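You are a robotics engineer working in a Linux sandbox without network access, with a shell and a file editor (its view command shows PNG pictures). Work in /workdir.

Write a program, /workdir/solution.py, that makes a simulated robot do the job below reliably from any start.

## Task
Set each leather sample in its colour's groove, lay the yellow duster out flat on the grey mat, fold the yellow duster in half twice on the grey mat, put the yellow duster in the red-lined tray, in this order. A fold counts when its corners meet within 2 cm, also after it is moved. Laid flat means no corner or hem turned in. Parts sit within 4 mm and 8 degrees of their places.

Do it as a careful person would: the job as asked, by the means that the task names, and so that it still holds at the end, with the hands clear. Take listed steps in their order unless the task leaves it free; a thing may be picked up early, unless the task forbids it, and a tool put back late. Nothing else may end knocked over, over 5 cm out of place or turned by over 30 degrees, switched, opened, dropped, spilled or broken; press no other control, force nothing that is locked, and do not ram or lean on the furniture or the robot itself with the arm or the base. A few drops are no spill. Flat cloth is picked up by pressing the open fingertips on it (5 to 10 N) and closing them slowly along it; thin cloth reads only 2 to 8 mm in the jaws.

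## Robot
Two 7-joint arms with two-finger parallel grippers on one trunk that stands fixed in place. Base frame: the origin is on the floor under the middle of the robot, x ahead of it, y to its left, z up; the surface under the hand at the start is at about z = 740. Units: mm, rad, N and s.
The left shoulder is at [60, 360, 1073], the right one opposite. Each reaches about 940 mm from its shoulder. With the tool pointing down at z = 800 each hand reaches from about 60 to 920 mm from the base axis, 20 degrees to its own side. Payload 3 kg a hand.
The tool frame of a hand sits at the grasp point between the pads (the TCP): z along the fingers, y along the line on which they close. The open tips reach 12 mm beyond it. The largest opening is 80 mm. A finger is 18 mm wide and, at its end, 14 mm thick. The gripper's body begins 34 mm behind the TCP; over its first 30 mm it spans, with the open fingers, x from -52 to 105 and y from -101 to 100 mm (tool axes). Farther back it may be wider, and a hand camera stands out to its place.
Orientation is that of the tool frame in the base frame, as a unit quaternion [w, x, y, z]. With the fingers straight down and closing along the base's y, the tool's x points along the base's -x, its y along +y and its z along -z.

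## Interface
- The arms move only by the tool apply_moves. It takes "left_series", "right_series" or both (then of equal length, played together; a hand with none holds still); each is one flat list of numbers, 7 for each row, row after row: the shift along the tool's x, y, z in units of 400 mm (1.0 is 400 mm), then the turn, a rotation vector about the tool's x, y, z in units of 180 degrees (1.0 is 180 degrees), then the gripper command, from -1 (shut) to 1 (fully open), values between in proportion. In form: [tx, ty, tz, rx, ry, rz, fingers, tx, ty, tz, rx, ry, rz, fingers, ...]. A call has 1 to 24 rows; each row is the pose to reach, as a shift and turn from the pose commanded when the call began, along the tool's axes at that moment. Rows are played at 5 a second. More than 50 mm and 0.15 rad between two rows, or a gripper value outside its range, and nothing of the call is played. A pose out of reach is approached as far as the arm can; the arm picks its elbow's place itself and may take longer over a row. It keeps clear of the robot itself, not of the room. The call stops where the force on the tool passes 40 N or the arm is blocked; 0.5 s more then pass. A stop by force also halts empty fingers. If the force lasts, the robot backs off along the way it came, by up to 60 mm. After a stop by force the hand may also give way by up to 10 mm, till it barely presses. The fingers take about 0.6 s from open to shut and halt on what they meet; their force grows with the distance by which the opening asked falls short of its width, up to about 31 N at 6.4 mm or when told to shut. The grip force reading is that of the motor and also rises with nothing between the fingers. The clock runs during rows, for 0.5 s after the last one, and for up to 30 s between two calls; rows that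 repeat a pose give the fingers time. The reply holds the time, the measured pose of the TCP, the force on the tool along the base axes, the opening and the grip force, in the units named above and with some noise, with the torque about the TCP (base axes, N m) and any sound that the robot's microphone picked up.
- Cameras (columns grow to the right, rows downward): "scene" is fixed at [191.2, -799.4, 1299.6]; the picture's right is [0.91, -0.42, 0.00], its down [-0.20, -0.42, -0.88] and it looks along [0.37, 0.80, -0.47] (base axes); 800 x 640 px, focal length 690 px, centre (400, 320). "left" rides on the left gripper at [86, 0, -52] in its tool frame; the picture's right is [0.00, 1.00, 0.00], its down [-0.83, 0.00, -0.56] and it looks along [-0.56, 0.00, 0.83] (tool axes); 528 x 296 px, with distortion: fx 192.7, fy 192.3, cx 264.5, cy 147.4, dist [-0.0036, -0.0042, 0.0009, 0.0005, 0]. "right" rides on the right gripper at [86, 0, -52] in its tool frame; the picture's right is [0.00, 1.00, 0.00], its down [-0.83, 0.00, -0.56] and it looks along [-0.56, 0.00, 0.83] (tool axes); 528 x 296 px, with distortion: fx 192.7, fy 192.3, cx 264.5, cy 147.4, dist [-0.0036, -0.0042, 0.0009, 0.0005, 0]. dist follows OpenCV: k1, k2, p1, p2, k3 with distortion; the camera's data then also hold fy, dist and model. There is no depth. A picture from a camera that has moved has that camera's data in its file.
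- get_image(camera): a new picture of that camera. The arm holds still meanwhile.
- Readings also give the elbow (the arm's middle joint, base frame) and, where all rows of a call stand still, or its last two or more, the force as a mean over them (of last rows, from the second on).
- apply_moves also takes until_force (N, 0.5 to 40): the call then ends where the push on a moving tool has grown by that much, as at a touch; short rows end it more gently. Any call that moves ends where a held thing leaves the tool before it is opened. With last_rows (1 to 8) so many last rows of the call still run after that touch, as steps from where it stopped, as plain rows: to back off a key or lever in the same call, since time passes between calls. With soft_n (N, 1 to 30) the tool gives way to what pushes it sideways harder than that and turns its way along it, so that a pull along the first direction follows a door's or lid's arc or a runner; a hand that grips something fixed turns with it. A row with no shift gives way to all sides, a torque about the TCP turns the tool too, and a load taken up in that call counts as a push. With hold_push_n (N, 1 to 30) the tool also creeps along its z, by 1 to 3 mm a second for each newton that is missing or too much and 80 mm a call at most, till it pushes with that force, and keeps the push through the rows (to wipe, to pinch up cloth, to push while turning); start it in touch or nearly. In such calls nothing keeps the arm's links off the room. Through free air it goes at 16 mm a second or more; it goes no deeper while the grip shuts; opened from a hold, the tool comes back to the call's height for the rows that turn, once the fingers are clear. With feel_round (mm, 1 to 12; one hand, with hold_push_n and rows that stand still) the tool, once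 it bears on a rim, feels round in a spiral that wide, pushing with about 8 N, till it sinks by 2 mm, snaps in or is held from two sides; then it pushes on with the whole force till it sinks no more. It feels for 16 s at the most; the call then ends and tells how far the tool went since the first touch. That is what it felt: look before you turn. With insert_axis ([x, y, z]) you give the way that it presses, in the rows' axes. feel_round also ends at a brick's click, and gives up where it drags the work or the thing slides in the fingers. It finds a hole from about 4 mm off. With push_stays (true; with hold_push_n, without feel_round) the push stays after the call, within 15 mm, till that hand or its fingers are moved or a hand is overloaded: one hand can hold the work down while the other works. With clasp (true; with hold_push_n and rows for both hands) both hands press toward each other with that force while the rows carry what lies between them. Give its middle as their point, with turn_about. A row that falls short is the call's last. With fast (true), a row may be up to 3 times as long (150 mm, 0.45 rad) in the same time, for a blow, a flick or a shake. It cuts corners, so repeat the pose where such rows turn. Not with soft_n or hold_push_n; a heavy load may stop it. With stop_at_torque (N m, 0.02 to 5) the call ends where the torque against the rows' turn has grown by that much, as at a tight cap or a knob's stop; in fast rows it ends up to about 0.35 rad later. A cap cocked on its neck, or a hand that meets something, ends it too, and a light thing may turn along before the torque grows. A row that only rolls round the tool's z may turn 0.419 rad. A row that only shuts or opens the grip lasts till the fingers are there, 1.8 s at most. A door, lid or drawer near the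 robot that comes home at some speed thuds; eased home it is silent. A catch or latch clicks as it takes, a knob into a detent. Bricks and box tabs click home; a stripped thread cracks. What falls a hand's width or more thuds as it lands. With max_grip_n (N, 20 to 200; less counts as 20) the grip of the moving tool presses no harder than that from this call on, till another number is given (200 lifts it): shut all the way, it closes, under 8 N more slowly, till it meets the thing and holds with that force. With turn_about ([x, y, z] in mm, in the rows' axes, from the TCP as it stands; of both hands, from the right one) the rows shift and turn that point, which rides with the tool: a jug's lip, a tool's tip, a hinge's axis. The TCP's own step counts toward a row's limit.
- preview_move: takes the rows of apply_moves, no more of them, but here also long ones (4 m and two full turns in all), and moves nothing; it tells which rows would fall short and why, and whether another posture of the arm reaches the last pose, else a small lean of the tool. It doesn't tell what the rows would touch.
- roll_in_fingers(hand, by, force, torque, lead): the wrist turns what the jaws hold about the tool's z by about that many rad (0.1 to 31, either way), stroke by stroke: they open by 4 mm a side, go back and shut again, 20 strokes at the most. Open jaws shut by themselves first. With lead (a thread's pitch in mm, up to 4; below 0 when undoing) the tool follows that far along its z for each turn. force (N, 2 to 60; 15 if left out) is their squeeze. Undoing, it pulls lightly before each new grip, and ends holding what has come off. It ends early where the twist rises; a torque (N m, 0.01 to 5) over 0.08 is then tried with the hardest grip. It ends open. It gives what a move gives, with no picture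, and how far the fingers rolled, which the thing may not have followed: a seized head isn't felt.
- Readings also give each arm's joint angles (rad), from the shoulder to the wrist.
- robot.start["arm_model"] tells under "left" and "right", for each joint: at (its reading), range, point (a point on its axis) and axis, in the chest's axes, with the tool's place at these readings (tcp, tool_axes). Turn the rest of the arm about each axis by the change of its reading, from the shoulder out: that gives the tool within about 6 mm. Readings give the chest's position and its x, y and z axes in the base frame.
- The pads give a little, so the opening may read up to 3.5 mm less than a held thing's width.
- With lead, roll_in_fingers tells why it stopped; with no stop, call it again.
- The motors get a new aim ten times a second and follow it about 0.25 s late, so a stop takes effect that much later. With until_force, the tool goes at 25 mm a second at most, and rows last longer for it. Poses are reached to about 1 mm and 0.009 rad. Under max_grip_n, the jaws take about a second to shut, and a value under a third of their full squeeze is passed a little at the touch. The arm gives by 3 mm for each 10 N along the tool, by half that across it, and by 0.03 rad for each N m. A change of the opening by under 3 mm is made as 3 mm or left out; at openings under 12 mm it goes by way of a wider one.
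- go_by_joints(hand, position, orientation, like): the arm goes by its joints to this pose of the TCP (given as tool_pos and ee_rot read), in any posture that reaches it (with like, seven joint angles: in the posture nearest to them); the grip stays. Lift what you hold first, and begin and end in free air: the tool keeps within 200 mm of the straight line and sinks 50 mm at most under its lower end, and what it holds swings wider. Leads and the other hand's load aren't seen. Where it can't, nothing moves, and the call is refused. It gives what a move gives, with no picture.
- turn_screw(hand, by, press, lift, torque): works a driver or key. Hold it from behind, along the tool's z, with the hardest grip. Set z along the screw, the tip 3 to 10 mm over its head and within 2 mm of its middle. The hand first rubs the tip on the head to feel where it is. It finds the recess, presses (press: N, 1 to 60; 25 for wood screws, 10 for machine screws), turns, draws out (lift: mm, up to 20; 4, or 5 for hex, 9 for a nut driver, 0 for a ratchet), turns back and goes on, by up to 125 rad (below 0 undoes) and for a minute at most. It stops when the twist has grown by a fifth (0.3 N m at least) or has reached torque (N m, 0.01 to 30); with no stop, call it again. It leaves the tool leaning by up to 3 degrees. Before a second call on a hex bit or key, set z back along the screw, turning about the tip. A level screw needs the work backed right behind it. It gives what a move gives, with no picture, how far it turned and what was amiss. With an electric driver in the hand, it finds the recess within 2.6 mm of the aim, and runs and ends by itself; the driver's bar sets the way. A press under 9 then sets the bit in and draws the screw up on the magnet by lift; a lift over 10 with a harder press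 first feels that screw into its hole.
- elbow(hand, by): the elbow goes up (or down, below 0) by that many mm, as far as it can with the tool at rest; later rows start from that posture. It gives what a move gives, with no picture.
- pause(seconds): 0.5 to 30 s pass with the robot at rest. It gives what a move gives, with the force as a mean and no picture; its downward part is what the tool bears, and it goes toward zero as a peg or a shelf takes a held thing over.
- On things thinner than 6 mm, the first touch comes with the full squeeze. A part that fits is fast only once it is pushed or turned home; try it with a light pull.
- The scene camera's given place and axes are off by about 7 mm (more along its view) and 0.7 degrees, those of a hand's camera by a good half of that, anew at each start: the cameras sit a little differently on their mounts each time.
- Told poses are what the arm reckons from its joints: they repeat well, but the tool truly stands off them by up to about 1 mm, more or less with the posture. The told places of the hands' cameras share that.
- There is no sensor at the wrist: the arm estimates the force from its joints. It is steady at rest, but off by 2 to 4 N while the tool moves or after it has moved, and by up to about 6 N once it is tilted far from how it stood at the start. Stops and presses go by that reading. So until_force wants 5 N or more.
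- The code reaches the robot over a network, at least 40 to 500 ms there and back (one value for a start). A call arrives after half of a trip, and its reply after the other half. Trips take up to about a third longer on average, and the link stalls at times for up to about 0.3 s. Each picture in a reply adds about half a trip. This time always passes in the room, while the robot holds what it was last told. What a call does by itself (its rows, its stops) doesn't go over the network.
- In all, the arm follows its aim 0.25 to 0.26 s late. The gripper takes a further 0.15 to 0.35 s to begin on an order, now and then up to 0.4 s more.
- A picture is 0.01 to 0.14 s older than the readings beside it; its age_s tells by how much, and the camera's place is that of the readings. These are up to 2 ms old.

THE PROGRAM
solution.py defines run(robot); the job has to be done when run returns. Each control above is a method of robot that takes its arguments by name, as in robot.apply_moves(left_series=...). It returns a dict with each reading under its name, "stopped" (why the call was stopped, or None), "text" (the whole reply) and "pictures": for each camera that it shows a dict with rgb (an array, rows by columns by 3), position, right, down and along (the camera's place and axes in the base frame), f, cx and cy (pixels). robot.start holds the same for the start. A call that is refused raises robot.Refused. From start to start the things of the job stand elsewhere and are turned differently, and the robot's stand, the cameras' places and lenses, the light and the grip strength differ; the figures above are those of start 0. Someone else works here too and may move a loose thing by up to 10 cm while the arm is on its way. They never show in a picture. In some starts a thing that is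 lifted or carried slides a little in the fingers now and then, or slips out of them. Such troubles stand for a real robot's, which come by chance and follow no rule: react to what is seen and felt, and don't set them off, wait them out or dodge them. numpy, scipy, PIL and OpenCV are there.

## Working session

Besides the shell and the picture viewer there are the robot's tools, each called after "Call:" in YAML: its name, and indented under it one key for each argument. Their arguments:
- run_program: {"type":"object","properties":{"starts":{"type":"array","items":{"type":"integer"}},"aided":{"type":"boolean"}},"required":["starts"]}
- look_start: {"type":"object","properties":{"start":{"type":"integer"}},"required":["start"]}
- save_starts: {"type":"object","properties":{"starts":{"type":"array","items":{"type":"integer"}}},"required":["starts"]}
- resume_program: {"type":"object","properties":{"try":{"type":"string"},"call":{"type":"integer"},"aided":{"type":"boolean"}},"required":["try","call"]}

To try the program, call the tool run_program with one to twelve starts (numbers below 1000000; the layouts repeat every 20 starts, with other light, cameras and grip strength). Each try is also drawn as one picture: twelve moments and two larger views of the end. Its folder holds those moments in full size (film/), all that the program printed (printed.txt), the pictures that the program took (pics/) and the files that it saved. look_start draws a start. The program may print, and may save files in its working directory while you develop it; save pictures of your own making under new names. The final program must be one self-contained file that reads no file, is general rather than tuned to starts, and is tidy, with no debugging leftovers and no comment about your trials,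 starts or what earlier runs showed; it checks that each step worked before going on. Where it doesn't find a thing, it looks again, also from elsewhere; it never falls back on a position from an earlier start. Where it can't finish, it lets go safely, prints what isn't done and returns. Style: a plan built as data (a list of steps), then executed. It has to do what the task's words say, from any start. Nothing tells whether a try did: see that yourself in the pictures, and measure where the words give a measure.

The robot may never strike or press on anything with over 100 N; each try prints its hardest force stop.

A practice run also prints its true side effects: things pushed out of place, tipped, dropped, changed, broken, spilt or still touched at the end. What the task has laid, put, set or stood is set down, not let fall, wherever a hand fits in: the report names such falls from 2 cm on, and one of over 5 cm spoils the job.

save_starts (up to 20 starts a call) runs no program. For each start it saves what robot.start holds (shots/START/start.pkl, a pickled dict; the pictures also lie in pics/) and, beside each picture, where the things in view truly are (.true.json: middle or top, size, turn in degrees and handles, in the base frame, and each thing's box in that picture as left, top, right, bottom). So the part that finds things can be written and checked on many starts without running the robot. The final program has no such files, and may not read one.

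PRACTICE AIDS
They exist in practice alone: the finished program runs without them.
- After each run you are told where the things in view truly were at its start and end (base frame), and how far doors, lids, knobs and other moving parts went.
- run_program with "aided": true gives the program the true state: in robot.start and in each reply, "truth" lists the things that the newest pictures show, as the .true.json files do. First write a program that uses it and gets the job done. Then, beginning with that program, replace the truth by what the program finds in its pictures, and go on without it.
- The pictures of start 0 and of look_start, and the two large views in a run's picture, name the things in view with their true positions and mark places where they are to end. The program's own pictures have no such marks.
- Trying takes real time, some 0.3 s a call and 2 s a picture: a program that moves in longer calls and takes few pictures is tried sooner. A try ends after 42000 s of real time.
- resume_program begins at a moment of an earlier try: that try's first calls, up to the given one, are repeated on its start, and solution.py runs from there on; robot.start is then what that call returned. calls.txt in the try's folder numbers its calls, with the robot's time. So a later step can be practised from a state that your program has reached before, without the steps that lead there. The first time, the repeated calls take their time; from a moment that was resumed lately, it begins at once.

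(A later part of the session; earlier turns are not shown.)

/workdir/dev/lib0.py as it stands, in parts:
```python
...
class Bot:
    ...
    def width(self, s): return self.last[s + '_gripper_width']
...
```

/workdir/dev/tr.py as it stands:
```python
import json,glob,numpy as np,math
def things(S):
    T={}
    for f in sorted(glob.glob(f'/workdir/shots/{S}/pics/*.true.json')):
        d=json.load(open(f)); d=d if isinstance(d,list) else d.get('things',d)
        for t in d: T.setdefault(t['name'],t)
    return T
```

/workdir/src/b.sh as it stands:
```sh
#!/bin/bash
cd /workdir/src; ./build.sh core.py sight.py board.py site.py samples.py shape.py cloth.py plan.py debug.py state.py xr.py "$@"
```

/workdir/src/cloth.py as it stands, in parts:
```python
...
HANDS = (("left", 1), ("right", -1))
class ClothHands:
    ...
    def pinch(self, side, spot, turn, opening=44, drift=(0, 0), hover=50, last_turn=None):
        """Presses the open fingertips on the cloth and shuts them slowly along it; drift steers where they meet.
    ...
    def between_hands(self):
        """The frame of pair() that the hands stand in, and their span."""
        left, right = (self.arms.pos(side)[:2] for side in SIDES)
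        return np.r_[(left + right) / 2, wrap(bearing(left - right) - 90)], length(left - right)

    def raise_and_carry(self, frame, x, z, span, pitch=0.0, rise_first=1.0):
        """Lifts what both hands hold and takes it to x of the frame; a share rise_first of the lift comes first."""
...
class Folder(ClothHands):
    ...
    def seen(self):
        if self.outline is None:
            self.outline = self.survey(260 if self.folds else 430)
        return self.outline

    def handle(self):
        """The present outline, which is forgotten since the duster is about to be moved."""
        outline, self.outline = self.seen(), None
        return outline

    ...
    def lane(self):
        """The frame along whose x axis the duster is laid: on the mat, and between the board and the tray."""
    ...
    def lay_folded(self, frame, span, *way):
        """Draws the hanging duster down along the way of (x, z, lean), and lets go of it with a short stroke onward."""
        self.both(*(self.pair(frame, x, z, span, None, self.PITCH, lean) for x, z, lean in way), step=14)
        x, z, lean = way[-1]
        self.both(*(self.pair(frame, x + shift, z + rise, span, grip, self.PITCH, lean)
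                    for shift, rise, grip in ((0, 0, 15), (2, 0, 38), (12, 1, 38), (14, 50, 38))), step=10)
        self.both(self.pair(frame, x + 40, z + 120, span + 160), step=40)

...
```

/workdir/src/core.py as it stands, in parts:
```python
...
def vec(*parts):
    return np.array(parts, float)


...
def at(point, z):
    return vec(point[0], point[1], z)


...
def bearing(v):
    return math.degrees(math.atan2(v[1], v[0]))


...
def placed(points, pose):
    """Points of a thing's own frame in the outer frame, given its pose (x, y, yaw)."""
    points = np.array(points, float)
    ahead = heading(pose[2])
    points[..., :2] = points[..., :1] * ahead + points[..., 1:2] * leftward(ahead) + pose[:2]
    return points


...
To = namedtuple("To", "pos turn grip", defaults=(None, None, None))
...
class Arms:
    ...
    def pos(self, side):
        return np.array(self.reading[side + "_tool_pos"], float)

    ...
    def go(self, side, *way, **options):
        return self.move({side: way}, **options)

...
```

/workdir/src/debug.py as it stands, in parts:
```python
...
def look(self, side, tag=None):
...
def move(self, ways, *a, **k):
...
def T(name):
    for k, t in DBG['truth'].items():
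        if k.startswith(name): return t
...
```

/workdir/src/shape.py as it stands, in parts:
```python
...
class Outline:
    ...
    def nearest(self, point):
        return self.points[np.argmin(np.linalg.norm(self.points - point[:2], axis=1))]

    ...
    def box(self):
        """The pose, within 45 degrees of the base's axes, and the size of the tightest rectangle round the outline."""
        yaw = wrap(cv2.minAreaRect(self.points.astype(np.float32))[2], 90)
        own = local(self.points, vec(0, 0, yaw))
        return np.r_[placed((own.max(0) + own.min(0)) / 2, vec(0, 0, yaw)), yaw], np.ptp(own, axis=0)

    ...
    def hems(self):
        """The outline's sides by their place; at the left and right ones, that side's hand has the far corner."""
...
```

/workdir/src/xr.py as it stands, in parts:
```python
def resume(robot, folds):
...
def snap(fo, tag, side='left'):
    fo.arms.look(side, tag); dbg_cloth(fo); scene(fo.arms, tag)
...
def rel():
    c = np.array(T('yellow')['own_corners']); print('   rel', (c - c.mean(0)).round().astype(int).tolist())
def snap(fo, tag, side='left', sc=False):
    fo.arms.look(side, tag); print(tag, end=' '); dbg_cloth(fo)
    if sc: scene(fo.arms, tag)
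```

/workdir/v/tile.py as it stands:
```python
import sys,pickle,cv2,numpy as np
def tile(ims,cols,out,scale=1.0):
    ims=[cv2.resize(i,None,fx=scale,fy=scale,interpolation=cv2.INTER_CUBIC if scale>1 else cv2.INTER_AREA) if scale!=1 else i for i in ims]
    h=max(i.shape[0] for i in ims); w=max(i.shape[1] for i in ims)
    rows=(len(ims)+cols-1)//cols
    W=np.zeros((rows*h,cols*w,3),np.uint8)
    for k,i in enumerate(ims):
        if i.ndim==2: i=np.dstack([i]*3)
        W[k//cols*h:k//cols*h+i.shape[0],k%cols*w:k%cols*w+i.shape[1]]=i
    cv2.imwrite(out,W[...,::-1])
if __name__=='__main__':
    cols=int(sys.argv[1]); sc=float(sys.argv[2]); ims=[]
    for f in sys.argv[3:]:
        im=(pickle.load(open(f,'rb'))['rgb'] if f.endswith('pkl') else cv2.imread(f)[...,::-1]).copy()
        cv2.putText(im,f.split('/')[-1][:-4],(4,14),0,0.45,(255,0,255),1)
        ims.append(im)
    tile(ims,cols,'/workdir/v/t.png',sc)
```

```bash
cd /workdir/src; cat shape.py site.py plan.py debug.py xr.py x10.py x11.py x12.py
```

```text
# ---------------------------------------------------------------- seeing: duster and tray

DUSTER_SIDE = 298.0
TRAY_HALF_SIZE, TRAY_WALL, TRAY_FLOOR, TRAY_HEIGHT = 100.0, 6.0, 4.0, 24.0


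class Corner(namedtuple("Corner", "tip hems runs blunt")):
    """A corner of an outline: the ways of its two edges, how far each runs straight, and how much its tip lacks."""

    @property
    def angle(self):
        return math.degrees(math.acos(np.clip(self.hems[0] @ self.hems[1], -1, 1)))

    @property
    def flaw(self):
        """How much, roughly in mm, it differs from a square corner that lies flat."""
        return self.blunt + max(abs(self.angle - 90) - 5, 0) / 2

    def edge_toward(self, point):
        """Which of the two edges leads toward the point."""
        return int(np.argmax(np.array(self.hems) @ (point[:2] - self.tip)))

    def inward(self, edge):
        """The direction from that edge into the cloth."""
        return leftward(self.hems[edge]) * (1 if edge == 0 else -1)


class Hem(namedtuple("Hem", "ends along outward")):
    """A side of the sheet: the corner for each hand, the way from the right one to the left one, and the way out."""

    @property
    def flaw(self):
        """How much, roughly in mm, it differs from a whole hem that lies flat."""
        left, right = self.ends["left"], self.ends["right"]
        return left.flaw + right.flaw + max(DUSTER_SIDE - 6 - length(left.tip - right.tip), 0) / 1.5

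    def turn(self, sign):
        """The turn of the left (sign 1) or right (-1) hand at which it faces the other along the hem."""
        return wrap(bearing(self.along) - 90) - sign * 90, 0, 0


class Outline:
    """The duster's silhouette from above, as points 2 mm apart, counter-clockwise."""

    SPACING = 2.0

    def __init__(self, border, whole):
        walked = np.r_[0, np.cumsum(np.linalg.norm(np.diff(border, axis=0, append=border[:1]), axis=1))]
        steps = np.arange(0, walked[-1], self.SPACING)
        self.points = np.stack([np.interp(steps, walked[:-1], border[:, i]) for i in (0, 1)], -1)
        self.whole = whole
        moments = cv2.moments(self.points.astype(np.float32))
        self.middle = vec(moments["m10"], moments["m01"]) / moments["m00"]
        self.cover = moments["m00"] / DUSTER_SIDE ** 2

    def farthest(self, direction):
        return self.points[np.argmax(self.points @ direction[:2])]

    def nearest(self, point):
        return self.points[np.argmin(np.linalg.norm(self.points - point[:2], axis=1))]

    def corner(self, near, reach=60.0):
        """The corner at the outline's point nearest to near, from lines along the next reach mm on both sides."""
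        index = np.argmin(np.linalg.norm(self.points - near[:2], axis=1))
        lines, runs = [], []
        for sense in (1, -1):
            ahead = np.roll(self.points, -index, axis=0)[::sense][:len(self.points) // 2]
            part = ahead[min(5, len(ahead) - 3):round(reach / self.SPACING)]
            way = np.linalg.svd(part - part.mean(0))[2][0]
            lines.append((part.mean(0), way * np.sign(way @ (part[-1] - part[0]))))
            runs.append(self.straight_run(ahead[3:]))
        (first, first_way), (second, second_way) = lines
        tip = self.points[index]
        if abs(first_way @ second_way) < 0.8:
            tip = first + first_way * ((second - first) @ leftward(second_way)) / (first_way @ leftward(second_way))
        return Corner(tip, (first_way, second_way), runs, np.linalg.norm(self.points - tip, axis=1).min())

    @staticmethod
    def straight_run(points):
        """How far the points follow a nearly straight line from the first."""
        run = 0.0
        for count in range(6, len(points), 3):
            chord = points[count] - points[0]
            if np.abs((points[:count] - points[0]) @ leftward(unit(chord))).max() > 3 + length(chord) / 25:
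                break
            run = length(chord)
        return run

    def box(self):
        """The pose, within 45 degrees of the base's axes, and the size of the tightest rectangle round the outline."""
        yaw = wrap(cv2.minAreaRect(self.points.astype(np.float32))[2], 90)
        own = local(self.points, vec(0, 0, yaw))
        return np.r_[placed((own.max(0) + own.min(0)) / 2, vec(0, 0, yaw)), yaw], np.ptp(own, axis=0)

    def box_corners(self):
        """The outline's corners by their place: {(x sign, y sign): Corner}."""
        yaw = self.box()[0][2]
        return {signs: self.corner(self.farthest(placed(signs, vec(0, 0, yaw))), 80)
                for signs in ((1, 1), (-1, 1), (-1, -1), (1, -1))}

    def hems(self):
        """The outline's sides by their place; at the left and right ones, that side's hand has the far corner."""
        corners, hems = self.box_corners(), {}
        for place, left, right in (("far", (1, 1), (1, -1)), ("near", (-1, 1), (-1, -1)),
                                   ("left", (1, 1), (-1, 1)), ("right", (-1, -1), (1, -1))):
            way = corners[left].tip - corners[right].tip
            along = way / max(length(way), 1e-6)
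            hems[place] = Hem({"left": corners[left], "right": corners[right]}, along,
                              leftward(along) * (-1 if place == "far" else 1))
        return hems

    def dent(self):
        """How far the outline strays from the straight lines between its four corners."""
        tips = np.array([corner.tip for corner in self.box_corners().values()], np.float32)
        return max(abs(cv2.pointPolygonTest(tips, tuple(point), True)) for point in self.points[::3])


def trace_duster(view, z):
    """The outline of the duster in a view, taken at the level z, or None."""
    plan = Plan(view, view.eye, 1200, z, 1.5)
    _, red, yellow = np.moveaxis(tones(plan.rgb), -1, 0)
    strength = np.where(plan.seen & (red > -0.15), yellow - 1.5 * np.maximum(red, 0.1), 0)
    labels, count = ndimage.label(ndimage.binary_opening(strength > 0.36, iterations=2))
    sizes = np.bincount(labels.ravel())[1:] * plan.scale ** 2
    if count == 0 or sizes.max() < 3000:
        return None
    cloth = ndimage.binary_fill_holes(labels == 1 + np.argmax(sizes))
    cloth = ndimage.binary_dilation(cloth, iterations=4, mask=strength > 0.36)
    # On the dark mat the true edge lies where the colour is half way, which is farther in.
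    shine = plan.rgb[..., :2].mean(-1) - plan.rgb[..., 2]
    cloth &= (shine > 0.5 * ndimage.maximum_filter(shine, 7)) | ndimage.binary_erosion(cloth, iterations=3)
    border = max(cv2.findContours(cloth.astype(np.uint8), cv2.RETR_EXTERNAL, cv2.CHAIN_APPROX_NONE)[0], key=len)
    border = ndimage.gaussian_filter1d(plan.point(border[:, 0, ::-1]), 1.0, axis=0, mode="wrap")
    return Outline(border, plan.seen[ndimage.binary_dilation(cloth, iterations=3)].all())


def spot_tray(view, table):
    """The pose of the tray with the red lining, or None."""
    plan = Plan(view, view.eye, 1200, table + TRAY_FLOOR, 2.5)
    light, red, yellow = np.moveaxis(tones(plan.rgb), -1, 0)
    lining = plan.seen & (red > 0.38) & (yellow < red - 0.05) & (light < view.white() - 0.7)

    def shape(points):
        distance = square_distance(points, TRAY_HALF_SIZE - TRAY_WALL)
        return share((distance < 0) & (distance > -20)) - share((distance > 0) & (distance < 12))

    pose, score = plan.peak(*plan.match(lining, shape, 160, range(-45, 45, 2)))
    spot_tray.info = score  #DBG
    return pose if score > 0.4 else None


# ---------------------------------------------------------------- the workplace

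class Site:
    """The arms, and what is known of the table that they work on."""

    SURVEY_SPOTS = ((540, 0), (620, 150), (620, -150), (420, 150), (420, -150))

    def __init__(self, robot):
        self.arms = Arms(robot)
        self.table = 740.0
        self.mat = None
        self.leaflet = None
        self.board = None
        self.tray = None
        self.contact = {}       # each hand's TCP height when its fingertips touch the mat
        self.calibrated = False

    def point(self, x, y, z=None):
        """A point given in the mat's frame, with its height over the table."""
        return at(placed(vec(x, y), self.mat), self.table + (MAT_THICKNESS if z is None else z))

    def aside(self, side):
        """The way of a hand up and out to its own side."""
        here = self.arms.pos(side)
        rest = vec(400, (450 if side == "left" else -450) + (0 if self.mat is None else self.mat[1] / 2), self.table + 260)
        return [To(at(here, max(here[2], self.table + 130))), To(rest, (0, 0, 0))]

    def stand_back(self):
        """Raises both hands and takes them to their sides."""
        self.arms.move({side: self.aside(side) for side in SIDES})

    def has_bearings(self):
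        return self.calibrated

    def get_bearings(self):
        """Finds the mat, feels its height with each hand, and calibrates each hand's camera on its edges."""
        arms, poses = self.arms, []
        for side, other, sign in (("left", "right", -1), ("right", "left", 1)):
            arms.move({other: self.aside(other), side: [To(at(arms.pos(side), self.table + 300), grip=44)]})
            if self.mat is None:
                self.mat = self.search_mat(side)
            views = []
            for x, y, distance, yaw, pitch in ((0, 0, 450, 0, 23), (0, 0, 340, 90, 23), (70, 0, 300, 165, 23),
                                               (90, 20, 210, 90, 0), (110, 0, 210, 0, 0)):
                arms.go(side, vantage(self.point(x, sign * y), distance, sign * yaw, pitch))
                views.append(arms.look(side))
            arms.gain[side] = grey_gain(views[0], self.mat, self.point(0, 0)[2])
            self.feel_mat(side)
            views = [View(view.picture, np.zeros(6), arms.gain[side]) for view in views]
            try:
                pose, arms.mount[side] = calibrate(views, self.mat, self.contact[side] - TIP)
            except Hitch:
                self.mat = None
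                raise
            poses.append(pose)
            self.mat = np.mean(poses, axis=0)
            print(side, arms.mount[side].round(1), self.contact[side], end=" ")  #DBG
        self.table = np.mean(list(self.contact.values())) - TIP - MAT_THICKNESS
        self.calibrated = True

    def search_mat(self, side):
        for spot in self.SURVEY_SPOTS:
            self.arms.go(side, vantage(at(spot, self.table), 470, 0))
            pose = spot_mat(self.arms.look(side), self.table + MAT_THICKNESS)
            if pose is not None:
                return pose
        raise Hitch("the grey mat is not found")

    def feel_mat(self, side):
        spot, level = self.point(0, 40), self.table + MAT_THICKNESS + TIP
        self.arms.go(side, To(at(spot, level + 40), (0, 0, 0)), To(at(spot, level + 12)))
        self.contact[side] = self.arms.touch(side, spot, (0, 0, 0), level - 12, level + 6)[2]
        self.arms.go(side, To(at(spot, level + 100)))

    def clearance(self, pos, turn):
        """How far the hand's body stays in front of the leaflet at this pose."""
        if self.leaflet is None:
            return math.inf
        body = [(x, sign * y, -34) for x, y in ((-52, 25), (-30, 101), (30, 101), (108, 25)) for sign in (-1, 1)]
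        points = pos + np.array(body) @ attitude(turn).T
        own = local(points, self.leaflet)
        gaps = LEAFLET_SLOPE * (points[:, 2] - self.table) - own[:, 0]
        return gaps.min() if np.abs(own[:, 1]).min() < LEAFLET_HALF_WIDTH + 20 else math.inf

    def clear_of_leaflet(self, pos):
        """The position, moved away from the leaflet as far as an upright hand needs to turn freely."""
        if self.leaflet is None:
            return pos
        lack = local(pos, self.leaflet)[0] + 128 - LEAFLET_SLOPE * (pos[2] + 34 - self.table)
        return pos - max(lack, 0) * at(heading(self.leaflet[2]), 0)

    def travel(self, side, pose, height):
        """Takes a hand to the pose, rising to that height over the table first, and keeps it off the leaflet."""
        here = self.arms.pos(side)
        raised = at(here, max(here[2], self.table + height))
        over = at(pose.pos, max(pose.pos[2], self.table + height))
        self.arms.go(side, To(raised), To(self.clear_of_leaflet(raised)),
                     pose._replace(pos=self.clear_of_leaflet(over)), To(over), pose)
        if pose.pos[2] > self.table + 130:
            self.arms.untwist(side)


# ---------------------------------------------------------------- the plan

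# A step's act is repeated, at most so many attempts, till its done holds; let_go frees the hands after a hitch.
# A step that builds on the one before it goes back to that one if its result has been lost.
Step = namedtuple("Step", "goal done act let_go attempts builds_on", defaults=(False,))


def build_plan(site, sorter, folder):
    samples = len(GROOVE_APEXES)
    return [
        Step("find the grey mat", site.has_bearings, site.get_bearings, site.stand_back, 4),
        *(Step(f"set leather sample {count} of {samples} in its groove",
               partial(sorter.seated, count), sorter.set_next, sorter.let_go, 8) for count in range(1, samples + 1)),
        Step("lay the duster out flat on the mat", folder.is_flat, folder.spread, folder.let_go, 30),
        Step("fold the duster in half", partial(folder.is_folded, 1), folder.fold_first, folder.let_go, 8, True),
        Step("fold the duster in half again", partial(folder.is_folded, 2), folder.fold_second, folder.let_go, 7, True),
        Step("put the duster in the red-lined tray", folder.is_put_away, folder.put_away, folder.let_go, 6, True),
        Step("see that the samples still sit in their grooves", sorter.still_seated, sorter.set_next, sorter.let_go, 4),
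    ]


def persist(action):
    """Carries out a move to safety, and takes it up again if it is stopped."""
    for _ in range(3):
        try:
            return action()
        except Hitch as hitch:
            print(f"While letting go: {hitch}")


def execute(plan):
    """Works through the plan, and returns the steps that are not done."""
    left, index = [step.attempts for step in plan], 0
    while index < len(plan):
        step = plan[index]
        try:
            if step.done():
                index += 1
                continue
            if left[index] and step.builds_on and not plan[index - 1].done():
                index -= 1
                continue
            if left[index]:
                print('\n>>', step.goal[:28], end=': ')  #DBG
                step.act()
        except Hitch as hitch:
            print(f"Could not {step.goal} yet: {hitch}")
            persist(step.let_go)
        if not left[index]:
            break
        left[index] -= 1
    return plan[index:]


def run(robot):
    site = Site(robot)
    undone = execute(build_plan(site, Sorter(site), Folder(site)))
    persist(site.stand_back)
    for step in undone:
        print(f"Not done: {step.goal}")
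    if not undone:
        print("The job is done.")


# ---------------------------------------------------------------- DEBUG
import pickle, sys, base64, traceback, time as _time
_T0 = _time.time()
np.set_printoptions(precision=2, suppress=True, linewidth=200)
_look, _move = Arms.look, Arms.move
DBG = {'n': 0, 'truth': {}, 'tag': None}
def _note(r):
    for t in (r.get('truth') or []): DBG['truth'][t['name']] = t
def look(self, side, tag=None):
    r = self.robot.get_image(camera=side); _note(r)
    p = r['pictures'][side]; d = dict(p)
    d['reading'] = {k: v for k, v in self.reading.items() if k not in ('pictures', 'text', 'truth')}
    d['truth'] = r.get('truth'); d['mount'] = self.mount[side]; d['gain'] = self.gain[side]; d['side'] = side; d['grip'] = self.grip[side]
    f = sys._getframe(1)
    while f.f_code.co_name in ('look_from', 'look_down', 'survey', 'glance', 'seen', 'handle'): f = f.f_back
    name = '%03d_%s_%s' % (DBG['n'], side[0], tag or f.f_code.co_name.strip('<>')); DBG['n'] += 1
    pickle.dump(d, open(name + '.pkl', 'wb'))
    v = View(p, self.mount[side], self.gain[side]); v.name = name
    return v
def move(self, ways, *a, **k):
    try:
        r = _move(self, ways, *a, **k)
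        for sd, w in ways.items():
            p = [x.pos for x in w if x.pos is not None]
            if not r and p and length(p[-1] - self.pos(sd)) > 12: print('SHORT', sd, sys._getframe(2).f_code.co_name, p[-1].round(), self.pos(sd).round(), self.reading['text'][:0])
        return r
    except Hitch as e:
        f = sys._getframe(1); st = []
        while f and len(st) < 4: st.append(f'{f.f_code.co_name}:{f.f_lineno}'); f = f.f_back
        print('STOP', self.reading['time_s'], st, str(e)[:110]); raise
    finally:
        _note(self.reading)
Arms.look, Arms.move = look, move
def T(name):
    for k, t in DBG['truth'].items():
        if k.startswith(name): return t
NAMES = ('tan', 'black', 'red l', 'teal', 'brown', 'silver', 'pink')
def tpose(n):
    t = T(NAMES[n]); return t and np.r_[placed(vec(-4.1, 0), vec(*t['centre'][:2], t['yaw'])), t['yaw']]
def dbg_board():
    B = T('grooved'); bp = vec(*B['centre'][:2], B['yaw'])
    for n in range(7):
        t = T(NAMES[n])
        if t: print(NAMES[n][:3], (local(tpose(n), bp) - (GROOVE_APEXES[n], 0)).round(1), wrap(t['yaw'] - B['yaw']), t['tilt'], t['foot_top_z'][1] - B['foot_top_z'][1], end=' | ')
    print()
def ckpt(tag, *objs):
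    a = objs[0].arms; a.wait()
    skip = ('arms', 'site', 'robot', 'reading', 'sorter')
    st = [{k: (('Board', tuple(v)) if isinstance(v, Board) else v) for k, v in vars(o).items() if k not in skip} for o in (a,) + objs]
    pickle.dump({'t': a.reading['time_s'], 'st': st, 'pos': np.r_[a.pos('left'), a.pos('right')], 'only': False}, open(f'ck_{tag}.state', 'wb'))
def restore(blob, *objs):
    a = objs[0].arms; a.wait()
    for c in pickle.loads(base64.b64decode(blob)):
        if length(c['pos'] - np.r_[a.pos('left'), a.pos('right')]) < 1.0 or c['only']:
            for o, s in zip((a,) + objs, c['st']):
                for k, v in s.items(): setattr(o, k, Board(*v[1]) if isinstance(v, tuple) and len(v) and isinstance(v[0], str) and v[0] == 'Board' else v)
            return
def dbg_corner(tip):
    c = np.array(T('yellow')['own_corners']); d = np.linalg.norm(c[:, :2] - tip, axis=1)
    return '#%d:%.0f' % (d.argmin(), d.min())
def dbg_cloth(f, o=None):
    t = T('yellow'); c = np.array(t['own_corners'])
    g = sorted(round(length(c[i] - c[j])) for i, j in ((0, 3), (1, 2), (0, 1), (2, 3), (0, 2), (1, 3)))
    s = '[%d t%.0f open %.2f' % (DBG['n'] - 1, f.arms.reading['time_s'], t['lies_open'])
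    if o is not None:
        s += ' cov %.2f' % o.cover
        if o.cover > 0.7 or f.folds: s += ' box %d %d@%d,%d dent %.0f fl %s' % (*o.box()[1], *local(o.box()[0], f.site.mat), o.dent(), ' '.join('%.0f' % k.flaw for k in o.box_corners().values()))
    if t['lies_open'] > 0.9 or f.folds: s += ' z ' + ' '.join('%d' % (z - 742) for z in c[:, 2])
    if f.folds: s += ' gaps ' + ' '.join(map(str, g[:2] if g[-1] > 200 else g))
    print(s + ']')
def quick(robot):
    _note(robot.start)
    site = Site(robot); fo = Folder(site)
    site.arms.move({s: site.aside(s) for s in SIDES}); site.arms.go('left', vantage(vec(540, 100, 740), 470, 0, grip=44)); v = site.arms.look('left')
    m = T('grey mat'); site.mat = vec(*m['top'][:2], wrap(m['yaw'], 90)); site.contact = {'left': 754.1, 'right': 754.1}
    site.arms.gain['left'] = grey_gain(v, site.mat, 742)
    B = T('grooved'); site.board = vec(*B['centre'][:2], B['yaw']); t = T('red-lined'); site.tray = vec(*t['centre'][:2], wrap(t['yaw'], 90))
    return site, fo
def scene(a, tag):
    r = a.robot.get_image(camera='scene'); _note(r); cv2.imwrite('sc_%s.png' % tag, np.asarray(r['pictures']['scene']['rgb'])[..., ::-1])
    c = np.array(T('yellow')['own_corners']); s = [x for x in SIDES if a.grip[x] < 8]
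    if s: print(tag, 'drop', (a.pos(s[0])[2] - c[:, 2]).round(), 'dist', np.linalg.norm(c - a.pos(s[0]), axis=1).round())
def resume(robot, folds):
    _note(robot.start)
    site = Site(robot); fo = Folder(site); a = site.arms
    key = np.r_[robot.start['time_s'], a.pos('left')]
    CAL = min(CALS, key=lambda c: np.abs(np.array(c['times']) - key).sum(1).min())
    for s in SIDES: a.mount[s], a.gain[s] = map(np.array, CAL[s])
    DBG['truth'].update(CAL['truth']); a.look('left')
    m = T('grey mat'); site.mat = vec(*m['top'][:2], wrap(m['yaw'], 90)); site.contact = dict(CAL['contact']); site.calibrated = True
    B = T('grooved'); site.board = vec(*B['centre'][:2], B['yaw']); t = T('red-lined'); site.tray = vec(*t['centre'][:2], wrap(t['yaw'], 90))
    fo.folds = folds; fo.spot = np.array(T('yellow')['own_corners']).mean(0)[:2]
    return site, fo, a
def snap(fo, tag, side='left'):
    fo.arms.look(side, tag); dbg_cloth(fo); scene(fo.arms, tag)
def gaps():
    c = np.array(T('yellow')['own_corners']); return sorted(round(length(c[i] - c[j])) for i, j in ((0, 3), (1, 2), (0, 1), (2, 3), (0, 2), (1, 3)))
def rel():
    c = np.array(T('yellow')['own_corners']); print('   rel', (c - c.mean(0)).round().astype(int).tolist())
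def snap(fo, tag, side='left', sc=False):
    fo.arms.look(side, tag); print(tag, end=' '); dbg_cloth(fo)
    if sc: scene(fo.arms, tag)
def run(robot):
  try:
    _note(robot.start)
    site = Site(robot); fo = Folder(site); so = Sorter(site)
    plan = build_plan(site, so, fo)
    execute(plan[:1])
    B = T('grooved'); site.board = vec(*B['centre'][:2], B['yaw'])
    print(execute([s._replace(attempts=n) for s, n in zip(plan[8:12], (8, 1, 1, 1))])[:1] and 'UNDONE')
    c = np.array(T('yellow')['own_corners']); print(local(c, site.tray).round().tolist())
  except Exception as e: print(traceback.format_exc()[-400:])
  print(site.arms.reading['time_s'], round(_time.time() - _T0))
def strip(fo):
    o = fo.handle(); c = o.box_corners()
    hem, crease = (o.nearest((c[w, 1].tip + c[w, -1].tip) / 2) for w in (-1, 1))
    return hem, crease, unit(crease - hem)
def cs(): print('   ', np.array(T('yellow')['own_corners']).astype(int).tolist())
def run(robot):
  try:
    site, fo, a = resume(robot, 1)
    hem, crease, across = strip(fo); lane = fo.lane(); W = length(crease - hem)
    (near, sign), (far, _) = HANDS if crease[1] < 25 else HANDS[::-1]
    ahead = sign * leftward(across); yaw = bearing(across)
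    hem, crease = hem - 2.5 * ahead, crease - 2.5 * ahead
    turn = (yaw + sign * 180, -13, 0); t = (yaw, -13, 0)
    a.move({near: [To(at(hem - 60 * across, site.table + 110), t, 40)], far: [To(at(crease - 250 * ahead, site.table + 160), turn, 44)]})
    g = fo.press(near, hem + 8 * across, t, 40); print('z', g[2] - site.contact[near])
    a.go(near, To(g + (0, 0, 4))); g = a.pos(near)
    fo.catch(far, crease - 8 * across, turn, 0 * across, hover=40); p = a.pos(far)
    snap(fo, 'pinched', near); cs()
    a.move({far: [To(p + (0, 0, 25)), To(p + at(30 * across, 25))], near: [To(g + at(5 * across, 0)), To(g + at(35 * across, 0))]}, step=6); p = a.pos(far); g = a.pos(near)
    snap(fo, 'before', near, True); cs()
    a.go(near, To(g - (0, 0, 1), grip=25), To(g, grip=12), To(g + (0, 0, 1), grip=0), To(g + (0, 0, 2)))
    print('w', a.width(near), a.width(far)); snap(fo, 'shut', near, True); cs()
    span = fo.between_hands()[1] - 2
    for sd in SIDES: print(a.reading[sd + '_joint angles'], a.reading[sd + '_elbow'])
    start, _ = fo.between_hands(); goal = np.r_[placed(vec(-130, 0), lane), lane[2]]; best = None
    for pitch in (-13, -16, -19, -22, -25, -28):
        ps = [fo.pair(start, 0, 70, span, pitch=pitch)] + [fo.pair(b, 0, 165, span, pitch=pitch) for b in np.linspace(start, goal, 7)]
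        r = robot.preview_move(**{sd + '_series': a._series(sd, [np.r_[q[sd].pos, q[sd].turn, 0] for q in ps]) for sd in SIDES}); print(pitch, r['text'][:330])
        if best is None and 'short' not in r['text']: best = pitch
    fo.raise_and_carry(lane, -130, 165, span, (best or -20) - 2); snap(fo, 'hang', near, True); print(span, a.width(near), a.width(far))
    fo.lay_folded(lane, span, (-130, 164, 0), (10, 41, 0), (75, 24, 0))
    fo.spot, fo.folds = placed(vec(10, 0), lane), 2
    fo.seen(); rel()
  except Exception as e: print(traceback.format_exc()[-400:])
  print(robot.pause(seconds=0.5)['time_s'], round(_time.time() - _T0))
def run(robot):
  try:
    site, fo, a = resume(robot, 1)
    fo.fold_second(); fo.seen(); rel()
    fo.put_away(); fo.seen(); rel()
  except Exception as e: print(traceback.format_exc()[-300:])
  print(robot.pause(seconds=0.5)['time_s'], round(_time.time() - _T0))
```

```bash
cd /workdir; ls; ls dev; ls runs 2>/dev/null | tail -30; head -30 dev/pv.py dev/hv.py dev/hz.py dev/sc.py dev/hs.sh dev/lay.py dev/cal.py
```

```text
__pycache__
dev
pics
runs
shots
solution.py
src
start0
v
L.py
M031.pkl
build.sh
cal.py
cam.py
col.pkl
e1.py
e10.py
e11.py
e12.py
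e13.py
e14.py
e15.py
e16.py
e17.py
e18.py
e19.py
e2.py
e20.py
e21.py
e22.py
e3.py
e4.py
e5.py
e6.py
e7.py
e8.py
e9.py
hs.sh
hv.py
hz.py
lay.py
lib0.py
pv.py
rs.py
sc.py
t1.py
t10.py
t11.py
t12.py
t13.py
t14.py
t15.py
t16.py
t17.py
t18.py
t19.py
t2.py
t20.py
t21.py
t22.py
t23.py
t24.py
t25.py
t26.py
t27.py
t28.py
t29.py
t3.py
t30.py
t31.py
t32.py
t4.py
t5.py
t6.py
t7.py
t8.py
t9.py
tr.py
048_start13
049_start13
050_start13
051_start13
052_start13
053_start13
054_start13
055_start13
056_start13
057_start13
058_start13
059_start13
060_start13
061_start13
062_start13
063_start10
063_start12
063_start17
063_start4
063_start6
063_start8
064_start10
065_start10
066_start10
067_start10
068_start10
069_start10
070_start10
071_start10
072_start10
==> dev/pv.py <==
# usage: pv.py cols RUN:n,n,n ... -> top views with the outline and true corners
from L import *
ims=[]
cols=int(sys.argv[1]); size=float(os.environ.get('S',640)); px=int(os.environ.get('P',320))
for a in sys.argv[2:]:
    run,ns=a.split(':')
    for n in ns.split(','):
        d=pk(run,'%03d_*'%int(n))[0]; v=View(d,d['mount'],d['gain']); t=tget(d,'yellow'); c=np.array(t['own_corners'])
        mid=c[:,:2].mean(0); pl=Plan(v,mid,size,744,size/px); im=np.clip(pl.rgb*pl.seen[...,None],0,255).astype(np.uint8)[::-1,::-1].copy()
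        P=lambda p:(int(px-1-(p[1]-pl.origin[1])/pl.scale),int(px-1-(p[0]-pl.origin[0])/pl.scale))
        for i,q in enumerate(c): cv2.circle(im,P(q),3,(255,0,0),-1); cv2.putText(im,str(i),(P(q)[0]+4,P(q)[1]-3),0,0.45,(0,255,255),1)
        cv2.putText(im,'%s:%s %.2f'%(run.split('start')[1],n,t['lies_open']),(4,14),0,0.5,(255,60,255),1)
        ims.append(im)
show(ims,cols)

==> dev/hv.py <==
# usage: hv.py cols RUN:n,n -> raw hand pictures
from L import *
ims=[]
for a in sys.argv[2:]:
    run,ns=a.split(':')
    for n in ns.split(','):
        d=pk(run,'%03d_*'%int(n))[0]; im=np.asarray(d['rgb']).copy(); cv2.putText(im,d['file'].split('/')[-1][:-4],(4,14),0,0.5,(255,60,255),1); ims.append(im)
show(ims,int(sys.argv[1]))

==> dev/hz.py <==
# usage: hz.py cols RUN:n,n -> zoomed hand pictures round the fingers
from L import *
ims=[]
for a in sys.argv[2:]:
    run,ns=a.split(':')
    for n in ns.split(','):
        d=pk(run,'%03d_*'%int(n))[0]; im=cv2.resize(np.asarray(d['rgb'])[int(os.environ.get("R0",160)):int(os.environ.get("R0",160))+136,134:394],None,fx=2,fy=2,interpolation=cv2.INTER_CUBIC); cv2.putText(im,d['file'].split('/')[-1][:-4],(4,14),0,0.5,(255,60,255),1); ims.append(im)
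show(ims,int(sys.argv[1]))

==> dev/sc.py <==
# usage: sc.py cols RUN:tag,tag ... -> crops of scene pictures round the duster
from L import *
ims=[]
for a in sys.argv[2:]:
    run,ts=a.split(':')
    for t in ts.split(','):
        im=cv2.imread(f'/workdir/runs/{run}/sc_{t}.png')[...,::-1]
        f=im.astype(int); m=(f[...,0]-f[...,2]>70)&(f[...,1]-f[...,2]>55)
        lab,n=ndimage.label(m); k=1+np.argmax(np.bincount(lab.ravel())[1:]); ys,xs=np.nonzero(lab==k)
        R=int(os.environ.get('R',170)); cy,cx=np.clip(int((ys.min()+ys.max())/2),R,640-R),np.clip(int((xs.min()+xs.max())/2),R,800-R)
        c=cv2.resize(im[cy-R:cy+R,cx-R:cx+R].copy(),(340,340)); cv2.putText(c,run.split('start')[1]+' '+t,(4,14),0,0.5,(255,0,255),1); ims.append(c)
show(ims,int(sys.argv[1]))

==> dev/hs.sh <==
#!/bin/bash
# usage: hs.sh RUN n,n,n tag,tag,tag
cd /workdir/dev; python3 hv.py 3 $1:$2; cp ../v/t.png ../v/t1.png; R=${R:-130} python3 sc.py 4 $1:$3; python3 -c "
import cv2,numpy as np
a=cv2.imread('../v/t1.png');b=cv2.imread('../v/t.png');w=max(a.shape[1],b.shape[1]);cv2.imwrite('../v/t.png',np.vstack([cv2.copyMakeBorder(i,0,0,0,w-i.shape[1],0) for i in (a,b)]))"

==> dev/lay.py <==
import json,glob,numpy as np,cv2,math
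def rot(a):
    a=math.radians(a); return np.array([[math.cos(a),-math.sin(a)],[math.sin(a),math.cos(a)]])
tiles=[]
for s in range(20):
    th={t['name']:t for t in json.load(open(f'shots/{s}/pics/000_scene.true.json'))['things']}
    m=th['grey mat']; my=(m['yaw']+45)%90-45; mc=np.array(m['top'][:2])
    im=np.full((300,400,3),255,np.uint8)
    def P(p):
        q=(np.array(p)-mc)@rot(my); return np.stack([200-q[...,1]/2.6,160-q[...,0]/2.6],-1).round().astype(np.int32)
    def rect(c,sz,yaw): return np.array([(1,1),(1,-1),(-1,-1),(-1,1)])*np.array(sz[:2])/2@rot(yaw).T+c[:2]
    cv2.polylines(im,[P(rect(mc,(390,390),my))],True,(100,100,100))
    out=f'{s} mat {mc} {my}'
    for n,col in (('grooved sample board',(0,100,200)),('red-lined tray',(0,0,255)),('sample leaflet',(200,0,0)),('folded teal t-shirt',(150,150,0))):
        if n in th:
            t=th[n]; r=rect(np.array(t['centre']),t['size'],t['yaw']); cv2.polylines(im,[P(r)],True,col,2)
            q=(r-mc)@rot(my)
            if n[0]=='g': out+=f' board {q[np.argsort(-q[:,1])[:2]].round().tolist()}'
            if n[0]=='r': out+=f' tray {q[np.argsort(q[:,1])[:2]].round().tolist()}'
    cv2.polylines(im,[P(th['yellow duster']['corners'] and np.array(th['yellow duster']['corners'])[:,:2])],True,(0,200,200))
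    cv2.putText(im,str(s),(5,20),0,0.7,(0,0,0),2); tiles.append(im); print(out)
cv2.imwrite('v/t.png',np.vstack([np.hstack(tiles[i:i+4]) for i in range(0,20,4)]))

==> dev/cal.py <==
# usage: cal.py RUN... -> src/state.py with the calibration and truth of these runs, keyed by the poses at their pictures
from L import *
import re
out=[]
for run in sys.argv[1:]:
    ds=pk(run,'*'); o={}; tr={}
    for d in ds:
        o[d['side']]=(d['mount'].tolist(),d['gain'].tolist())
        for t in d.get('truth') or []:
            if t['name'][:4] in ('grey','groo','red-','samp'): tr[t['name']]=t
    txt=open(f'/workdir/runs/{run}/printed.txt').read()
    o['contact']={s:float(re.search(s+r' \[[^\]]*\] (7\d\d\.\d)',txt).group(1)) for s in SIDES}
    o['truth']=tr; o['times']=[(d['reading']['time_s'],*d['reading']['left_tool_pos']) for d in ds]; out.append(o)
open('/workdir/src/state.py','w').write('CALS = %r\n'%out)
```

```bash
cd /workdir/dev; ls ../runs/072_start10 ../runs/069_start10 ../runs/071_start10; cat ../runs/072_start10/printed.txt | cut -c1-300; cat L.py; python3 hv.py 3 069_start10:3,4,5 072_start10:3,4,5
```

```text
../runs/069_start10:
000_l_resume.pkl
001_l_strip.pkl
002_l_strip.pkl
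003_l_pinched.pkl
004_l_before.pkl
005_l_shut.pkl
006_l_hang.pkl
007_l_run.pkl
calls.txt
film
film.png
pics
printed.txt
sc_before.png
sc_hang.png
sc_shut.png
solution.py

../runs/071_start10:
000_l_resume.pkl
001_l_fold_second.pkl
002_l_fold_second.pkl
003_l_take_crease.pkl
004_l_guide.pkl
005_l_pleat.pkl
006_l_shut.pkl
calls.txt
film
film.png
pics
printed.txt
solution.py

../runs/072_start10:
000_l_resume.pkl
001_l_fold_second.pkl
002_l_fold_second.pkl
003_l_take_crease.pkl
004_l_guide.pkl
005_l_pleat.pkl
006_l_shut.pkl
calls.txt
film
film.png
pics
printed.txt
solution.py
[2 t269 open 0.51 cov 0.49 box 150 303@7,-2 dent 6 fl 2 4 1 1 z 1 1 1 1 gaps 2 2]
z1.7 w2.1 [3 t286 open 0.48 z 2 1 1 2 gaps 4 8]
uneven -1.2 pleat w 2.4 [6 t305 open 0.43 z 1 1 1 2 gaps 9 20]
Traceback (most recent call last):
  File "solution.py", line 1953, in run
    fo.fold_second(); fo.seen(); rel()
    ~~~~~~~~~~~~~~^^
  File "solution.py", line 1729, in fold_second
    raise Hitch("the fingers did not catch both hems")
<run_path>.Hitch: the fingers did not catch both hems

306.3 77
import sys, glob, pickle, numpy as np, cv2, time
np.set_printoptions(precision=2, suppress=True, linewidth=170)
sys.path.insert(0,'/workdir/v'); sys.path.insert(0,'/workdir/dev')
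from tile import tile
from tr import things
import os
for m in ('core','sight','board','site','samples','shape','cloth'):
    f=f'/workdir/src/{m}.py'
    if os.path.exists(f): exec(compile(open(f).read(),f,'exec'),globals())
def pk(run,pat): return [pickle.load(open(f,'rb'))|{'file':f} for f in sorted(glob.glob(f'/workdir/runs/{run}/{pat}.pkl'))]
def tget(d,name):
    for t in d.get('truth') or []:
        if t['name'].startswith(name): return t
def show(ims,cols,scale=1): tile([np.clip(i,0,255).astype(np.uint8) for i in ims],cols,'/workdir/v/t.png',scale)
```

View /workdir/v/t.png

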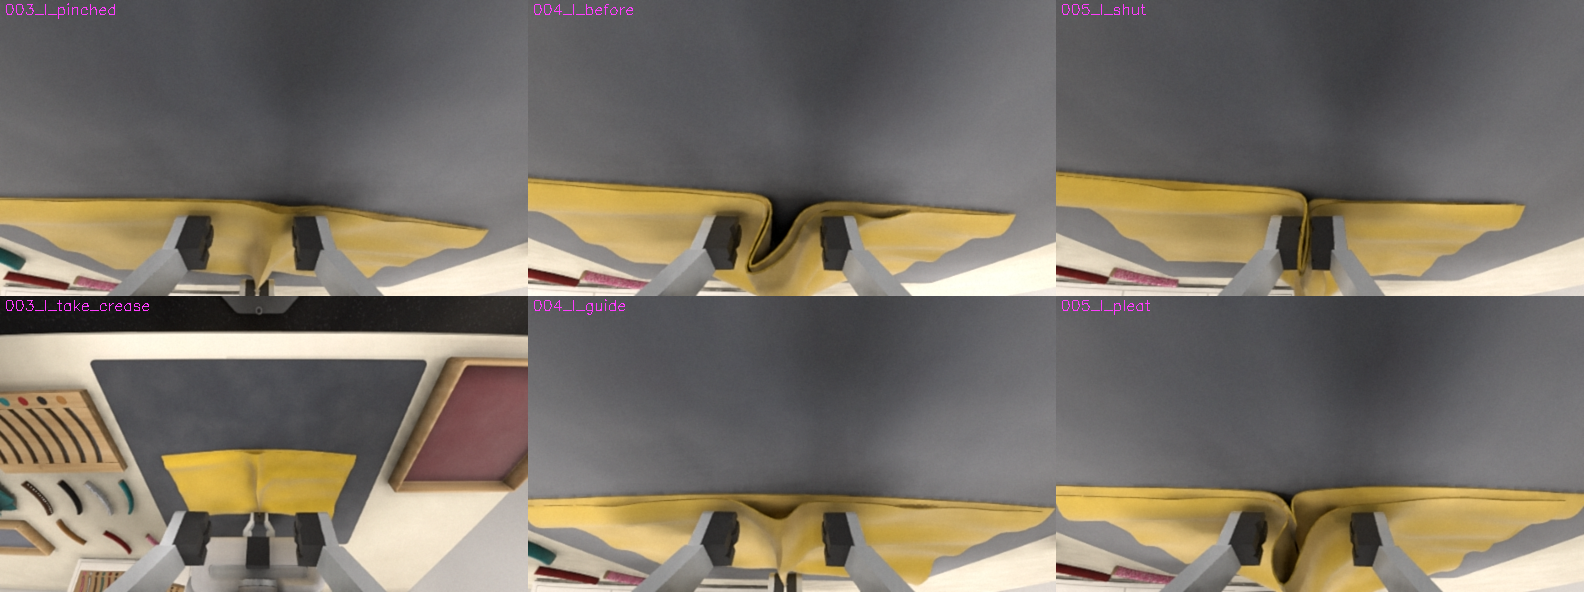

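```bash
cd /workdir/src; cat > x13.py <<'E'
def cs(): print('   ', np.array(T('yellow')['own_corners']).astype(int).tolist())
def run(robot):
  try:
    site, fo, a = resume(robot, 1)
    o = fo.handle(); ends, along, across = o.hems()['far']; lane = fo.lane()
    crease = o.nearest((ends["left"].tip + ends["right"].tip) / 2); yaw = bearing(across); W = o.box()[1].min()
    (near, sign), (far, _) = HANDS if crease[1] < 25 else HANDS[::-1]
    crease = crease - 2.5 * sign * along
    turn = (yaw + sign * 180, -13, 0); t = (yaw, -13, 0)
    g = at(crease - (W - 10) * across, site.contact[near] + 8)
    a.move({near: [To(at(crease - 210 * across, site.table + 110), t, 56)], far: [To(at(crease - 250 * sign * along, site.table + 160), turn, 44)]})
    a.go(near, To(g + (0, 0, 20)), To(g), step=15)
    fo.pinch(far, crease - 11 * across, turn, 70, hover=40); p = a.pos(far)
    snap(fo, 'pinched', near, True); a.look(far, 'far')
    a.move({far: [To(p + (0, 0, 15)), To(p + at(30 * across, 15))], near: [To(g + at(5 * across, 0)), To(g + at(35 * across, 0))]}, step=6); p = a.pos(far); g = a.pos(near)
    snap(fo, 'before', near, True); a.look(far, 'far')
    a.go(near, To(g - (0, 0, 1), grip=40), To(g - (0, 0, 1), grip=25), To(g, grip=12), To(g + (0, 0, 1), grip=0), To(g + (0, 0, 2)))
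    print('w', a.width(near), a.width(far)); snap(fo, 'shut', near, True)
    span = fo.between_hands()[1] - 2
    fo.raise_and_carry(lane, -130, 165, span + 2, -19); snap(fo, 'hang', near, True); print(span, a.width(near), a.width(far))
    fo.lay_folded(lane, span, (-130, 164, 0), (10, 41, 0), (75, 24, 0))
    fo.spot, fo.folds = placed(vec(10, 0), lane), 2
    fo.seen(); rel()
  except Exception as e: print(traceback.format_exc()[-200:])
  print(robot.pause(seconds=0.5)['time_s'], round(_time.time() - _T0))
E
sed -i "/if s: print(tag, 'drop'/d" debug.py; ./b.sh x13.py
```

```text
built
```

Call:
resume_program:
  try: "063_start10"
  call: 111
  aided: true

```text
start 10: the program ran to its end; ended at 318 s after 32 calls; force stops 0; side effects: none; picture: runs/073_start10/film.png
truly, at the start (base frame, mm): grooved sample board middle [372.0, -301.0, 746.0], turned -89.0 degrees; tan leather sample middle [614.0, -395.0, 745.0], turned 98.0 degrees; black leather sample middle [505.0, -329.0, 745.0], turned -97.0 degrees; red leather sample middle [650.0, -305.0, 745.0], turned -74.0 degrees; teal leather sample middle [503.0, -227.0, 745.0], turned -101.0 degrees; brown studded leather sample middle [508.0, -392.0, 745.0], turned -93.0 degrees; silver glitter leather sample middle [506.0, -276.0, 745.0], turned -86.0 degrees; pink glitter leather sample middle [661.0, -217.0, 745.0], turned 118.0 degrees; yellow duster middle [636.0, 323.0, 758.0], its own corners [[706.0, 389.0, 741.0], [740.0, 310.0, 741.0], [557.0, 344.0, 741.0], [574.0, 383.0, 741.0]], 24% lying open; grey mat top [467.0, 10.0, 742.0], turned 90.0 degrees; cloth tray top [368.0, 325.0, 744.0], turned -90.0 degrees; sample leaflet middle [827.0, -231.0, 873.0], turned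 -91.0 degrees; red-lined tray middle [368.0, 325.0, 752.0], turned -90.0 degrees; blue-lined tray middle [632.0, -555.0, 750.0], turned -90.0 degrees; folded teal t-shirt middle [422.0, -552.0, 771.0], turned -89.0 degrees
truly, at the end (base frame, mm): grooved sample board middle [372.0, -301.0, 746.0], turned -89.0 degrees; tan leather sample middle [614.0, -395.0, 745.0], turned 98.0 degrees; black leather sample middle [505.0, -329.0, 745.0], turned -97.0 degrees; red leather sample middle [650.0, -305.0, 745.0], turned -74.0 degrees; teal leather sample middle [503.0, -227.0, 745.0], turned -101.0 degrees; brown studded leather sample middle [508.0, -392.0, 745.0], turned -93.0 degrees; silver glitter leather sample middle [506.0, -276.0, 745.0], turned -86.0 degrees; pink glitter leather sample middle [661.0, -217.0, 745.0], turned 118.0 degrees; yellow duster middle [499.0, 13.0, 745.0], its own corners [[459.0, 94.0, 747.0], [441.0, 88.0, 750.0], [408.0, 75.0, 743.0], [427.0, 81.0, 748.0]], 28% lying open; grey mat top [467.0, 10.0, 742.0], turned 90.0 degrees; cloth tray top [368.0, 325.0, 744.0], turned -90.0 degrees; folded teal t-shirt middle [422.0, -552.0, 771.0], turned -89.0 degrees; folded teal t-shirt middle [425.0, -548.0, 750.0], turned -91.0 degrees; blue-lined tray middle [632.0, -555.0, 750.0], turned -90.0 degrees; sample leaflet middle [827.0, -231.0, 873.0], turned -91.0 degrees; pink tin middle [407.0, -755.0, 755.0], turned -90.0 degrees
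[2 t268 open 0.51 cov 0.49 box 150 303@7,-3 dent 6 fl 2 4 2 2 z 1 1 1 1 gaps 2 2]
z2.9 w3.0 pinched [3 t288 open 0.45 z 2 1 1 3 gaps 5 5]
before [5 t291 open 0.41 z 2 1 1 3 gaps 5 6]
w 7.5 3.0
shut [7 t294 open 0.41 z 1 1 1 2 gaps 6 7]
hang [8 t299 open 0.07 z 52 39 5 34 gaps 14 18 29 38 38 53]
125.90250193018122 3.0 3.0
[9 t316 open 0.28 cov 0.27 box 174 161@28,3 dent 20 fl 5 6 2 6 z 5 8 1 6 gaps 16 19 21 35 36 55]
   rel [[25, 10, 0], [7, 4, 3], [-26, -10, -4], [-7, -4, 1]]
317.6 105
```

```bash
cd /workdir/dev; ./hs.sh 073_start10 3,4,5,6,7,8 pinched,before,shut,hang
```

```text
(no output)
```

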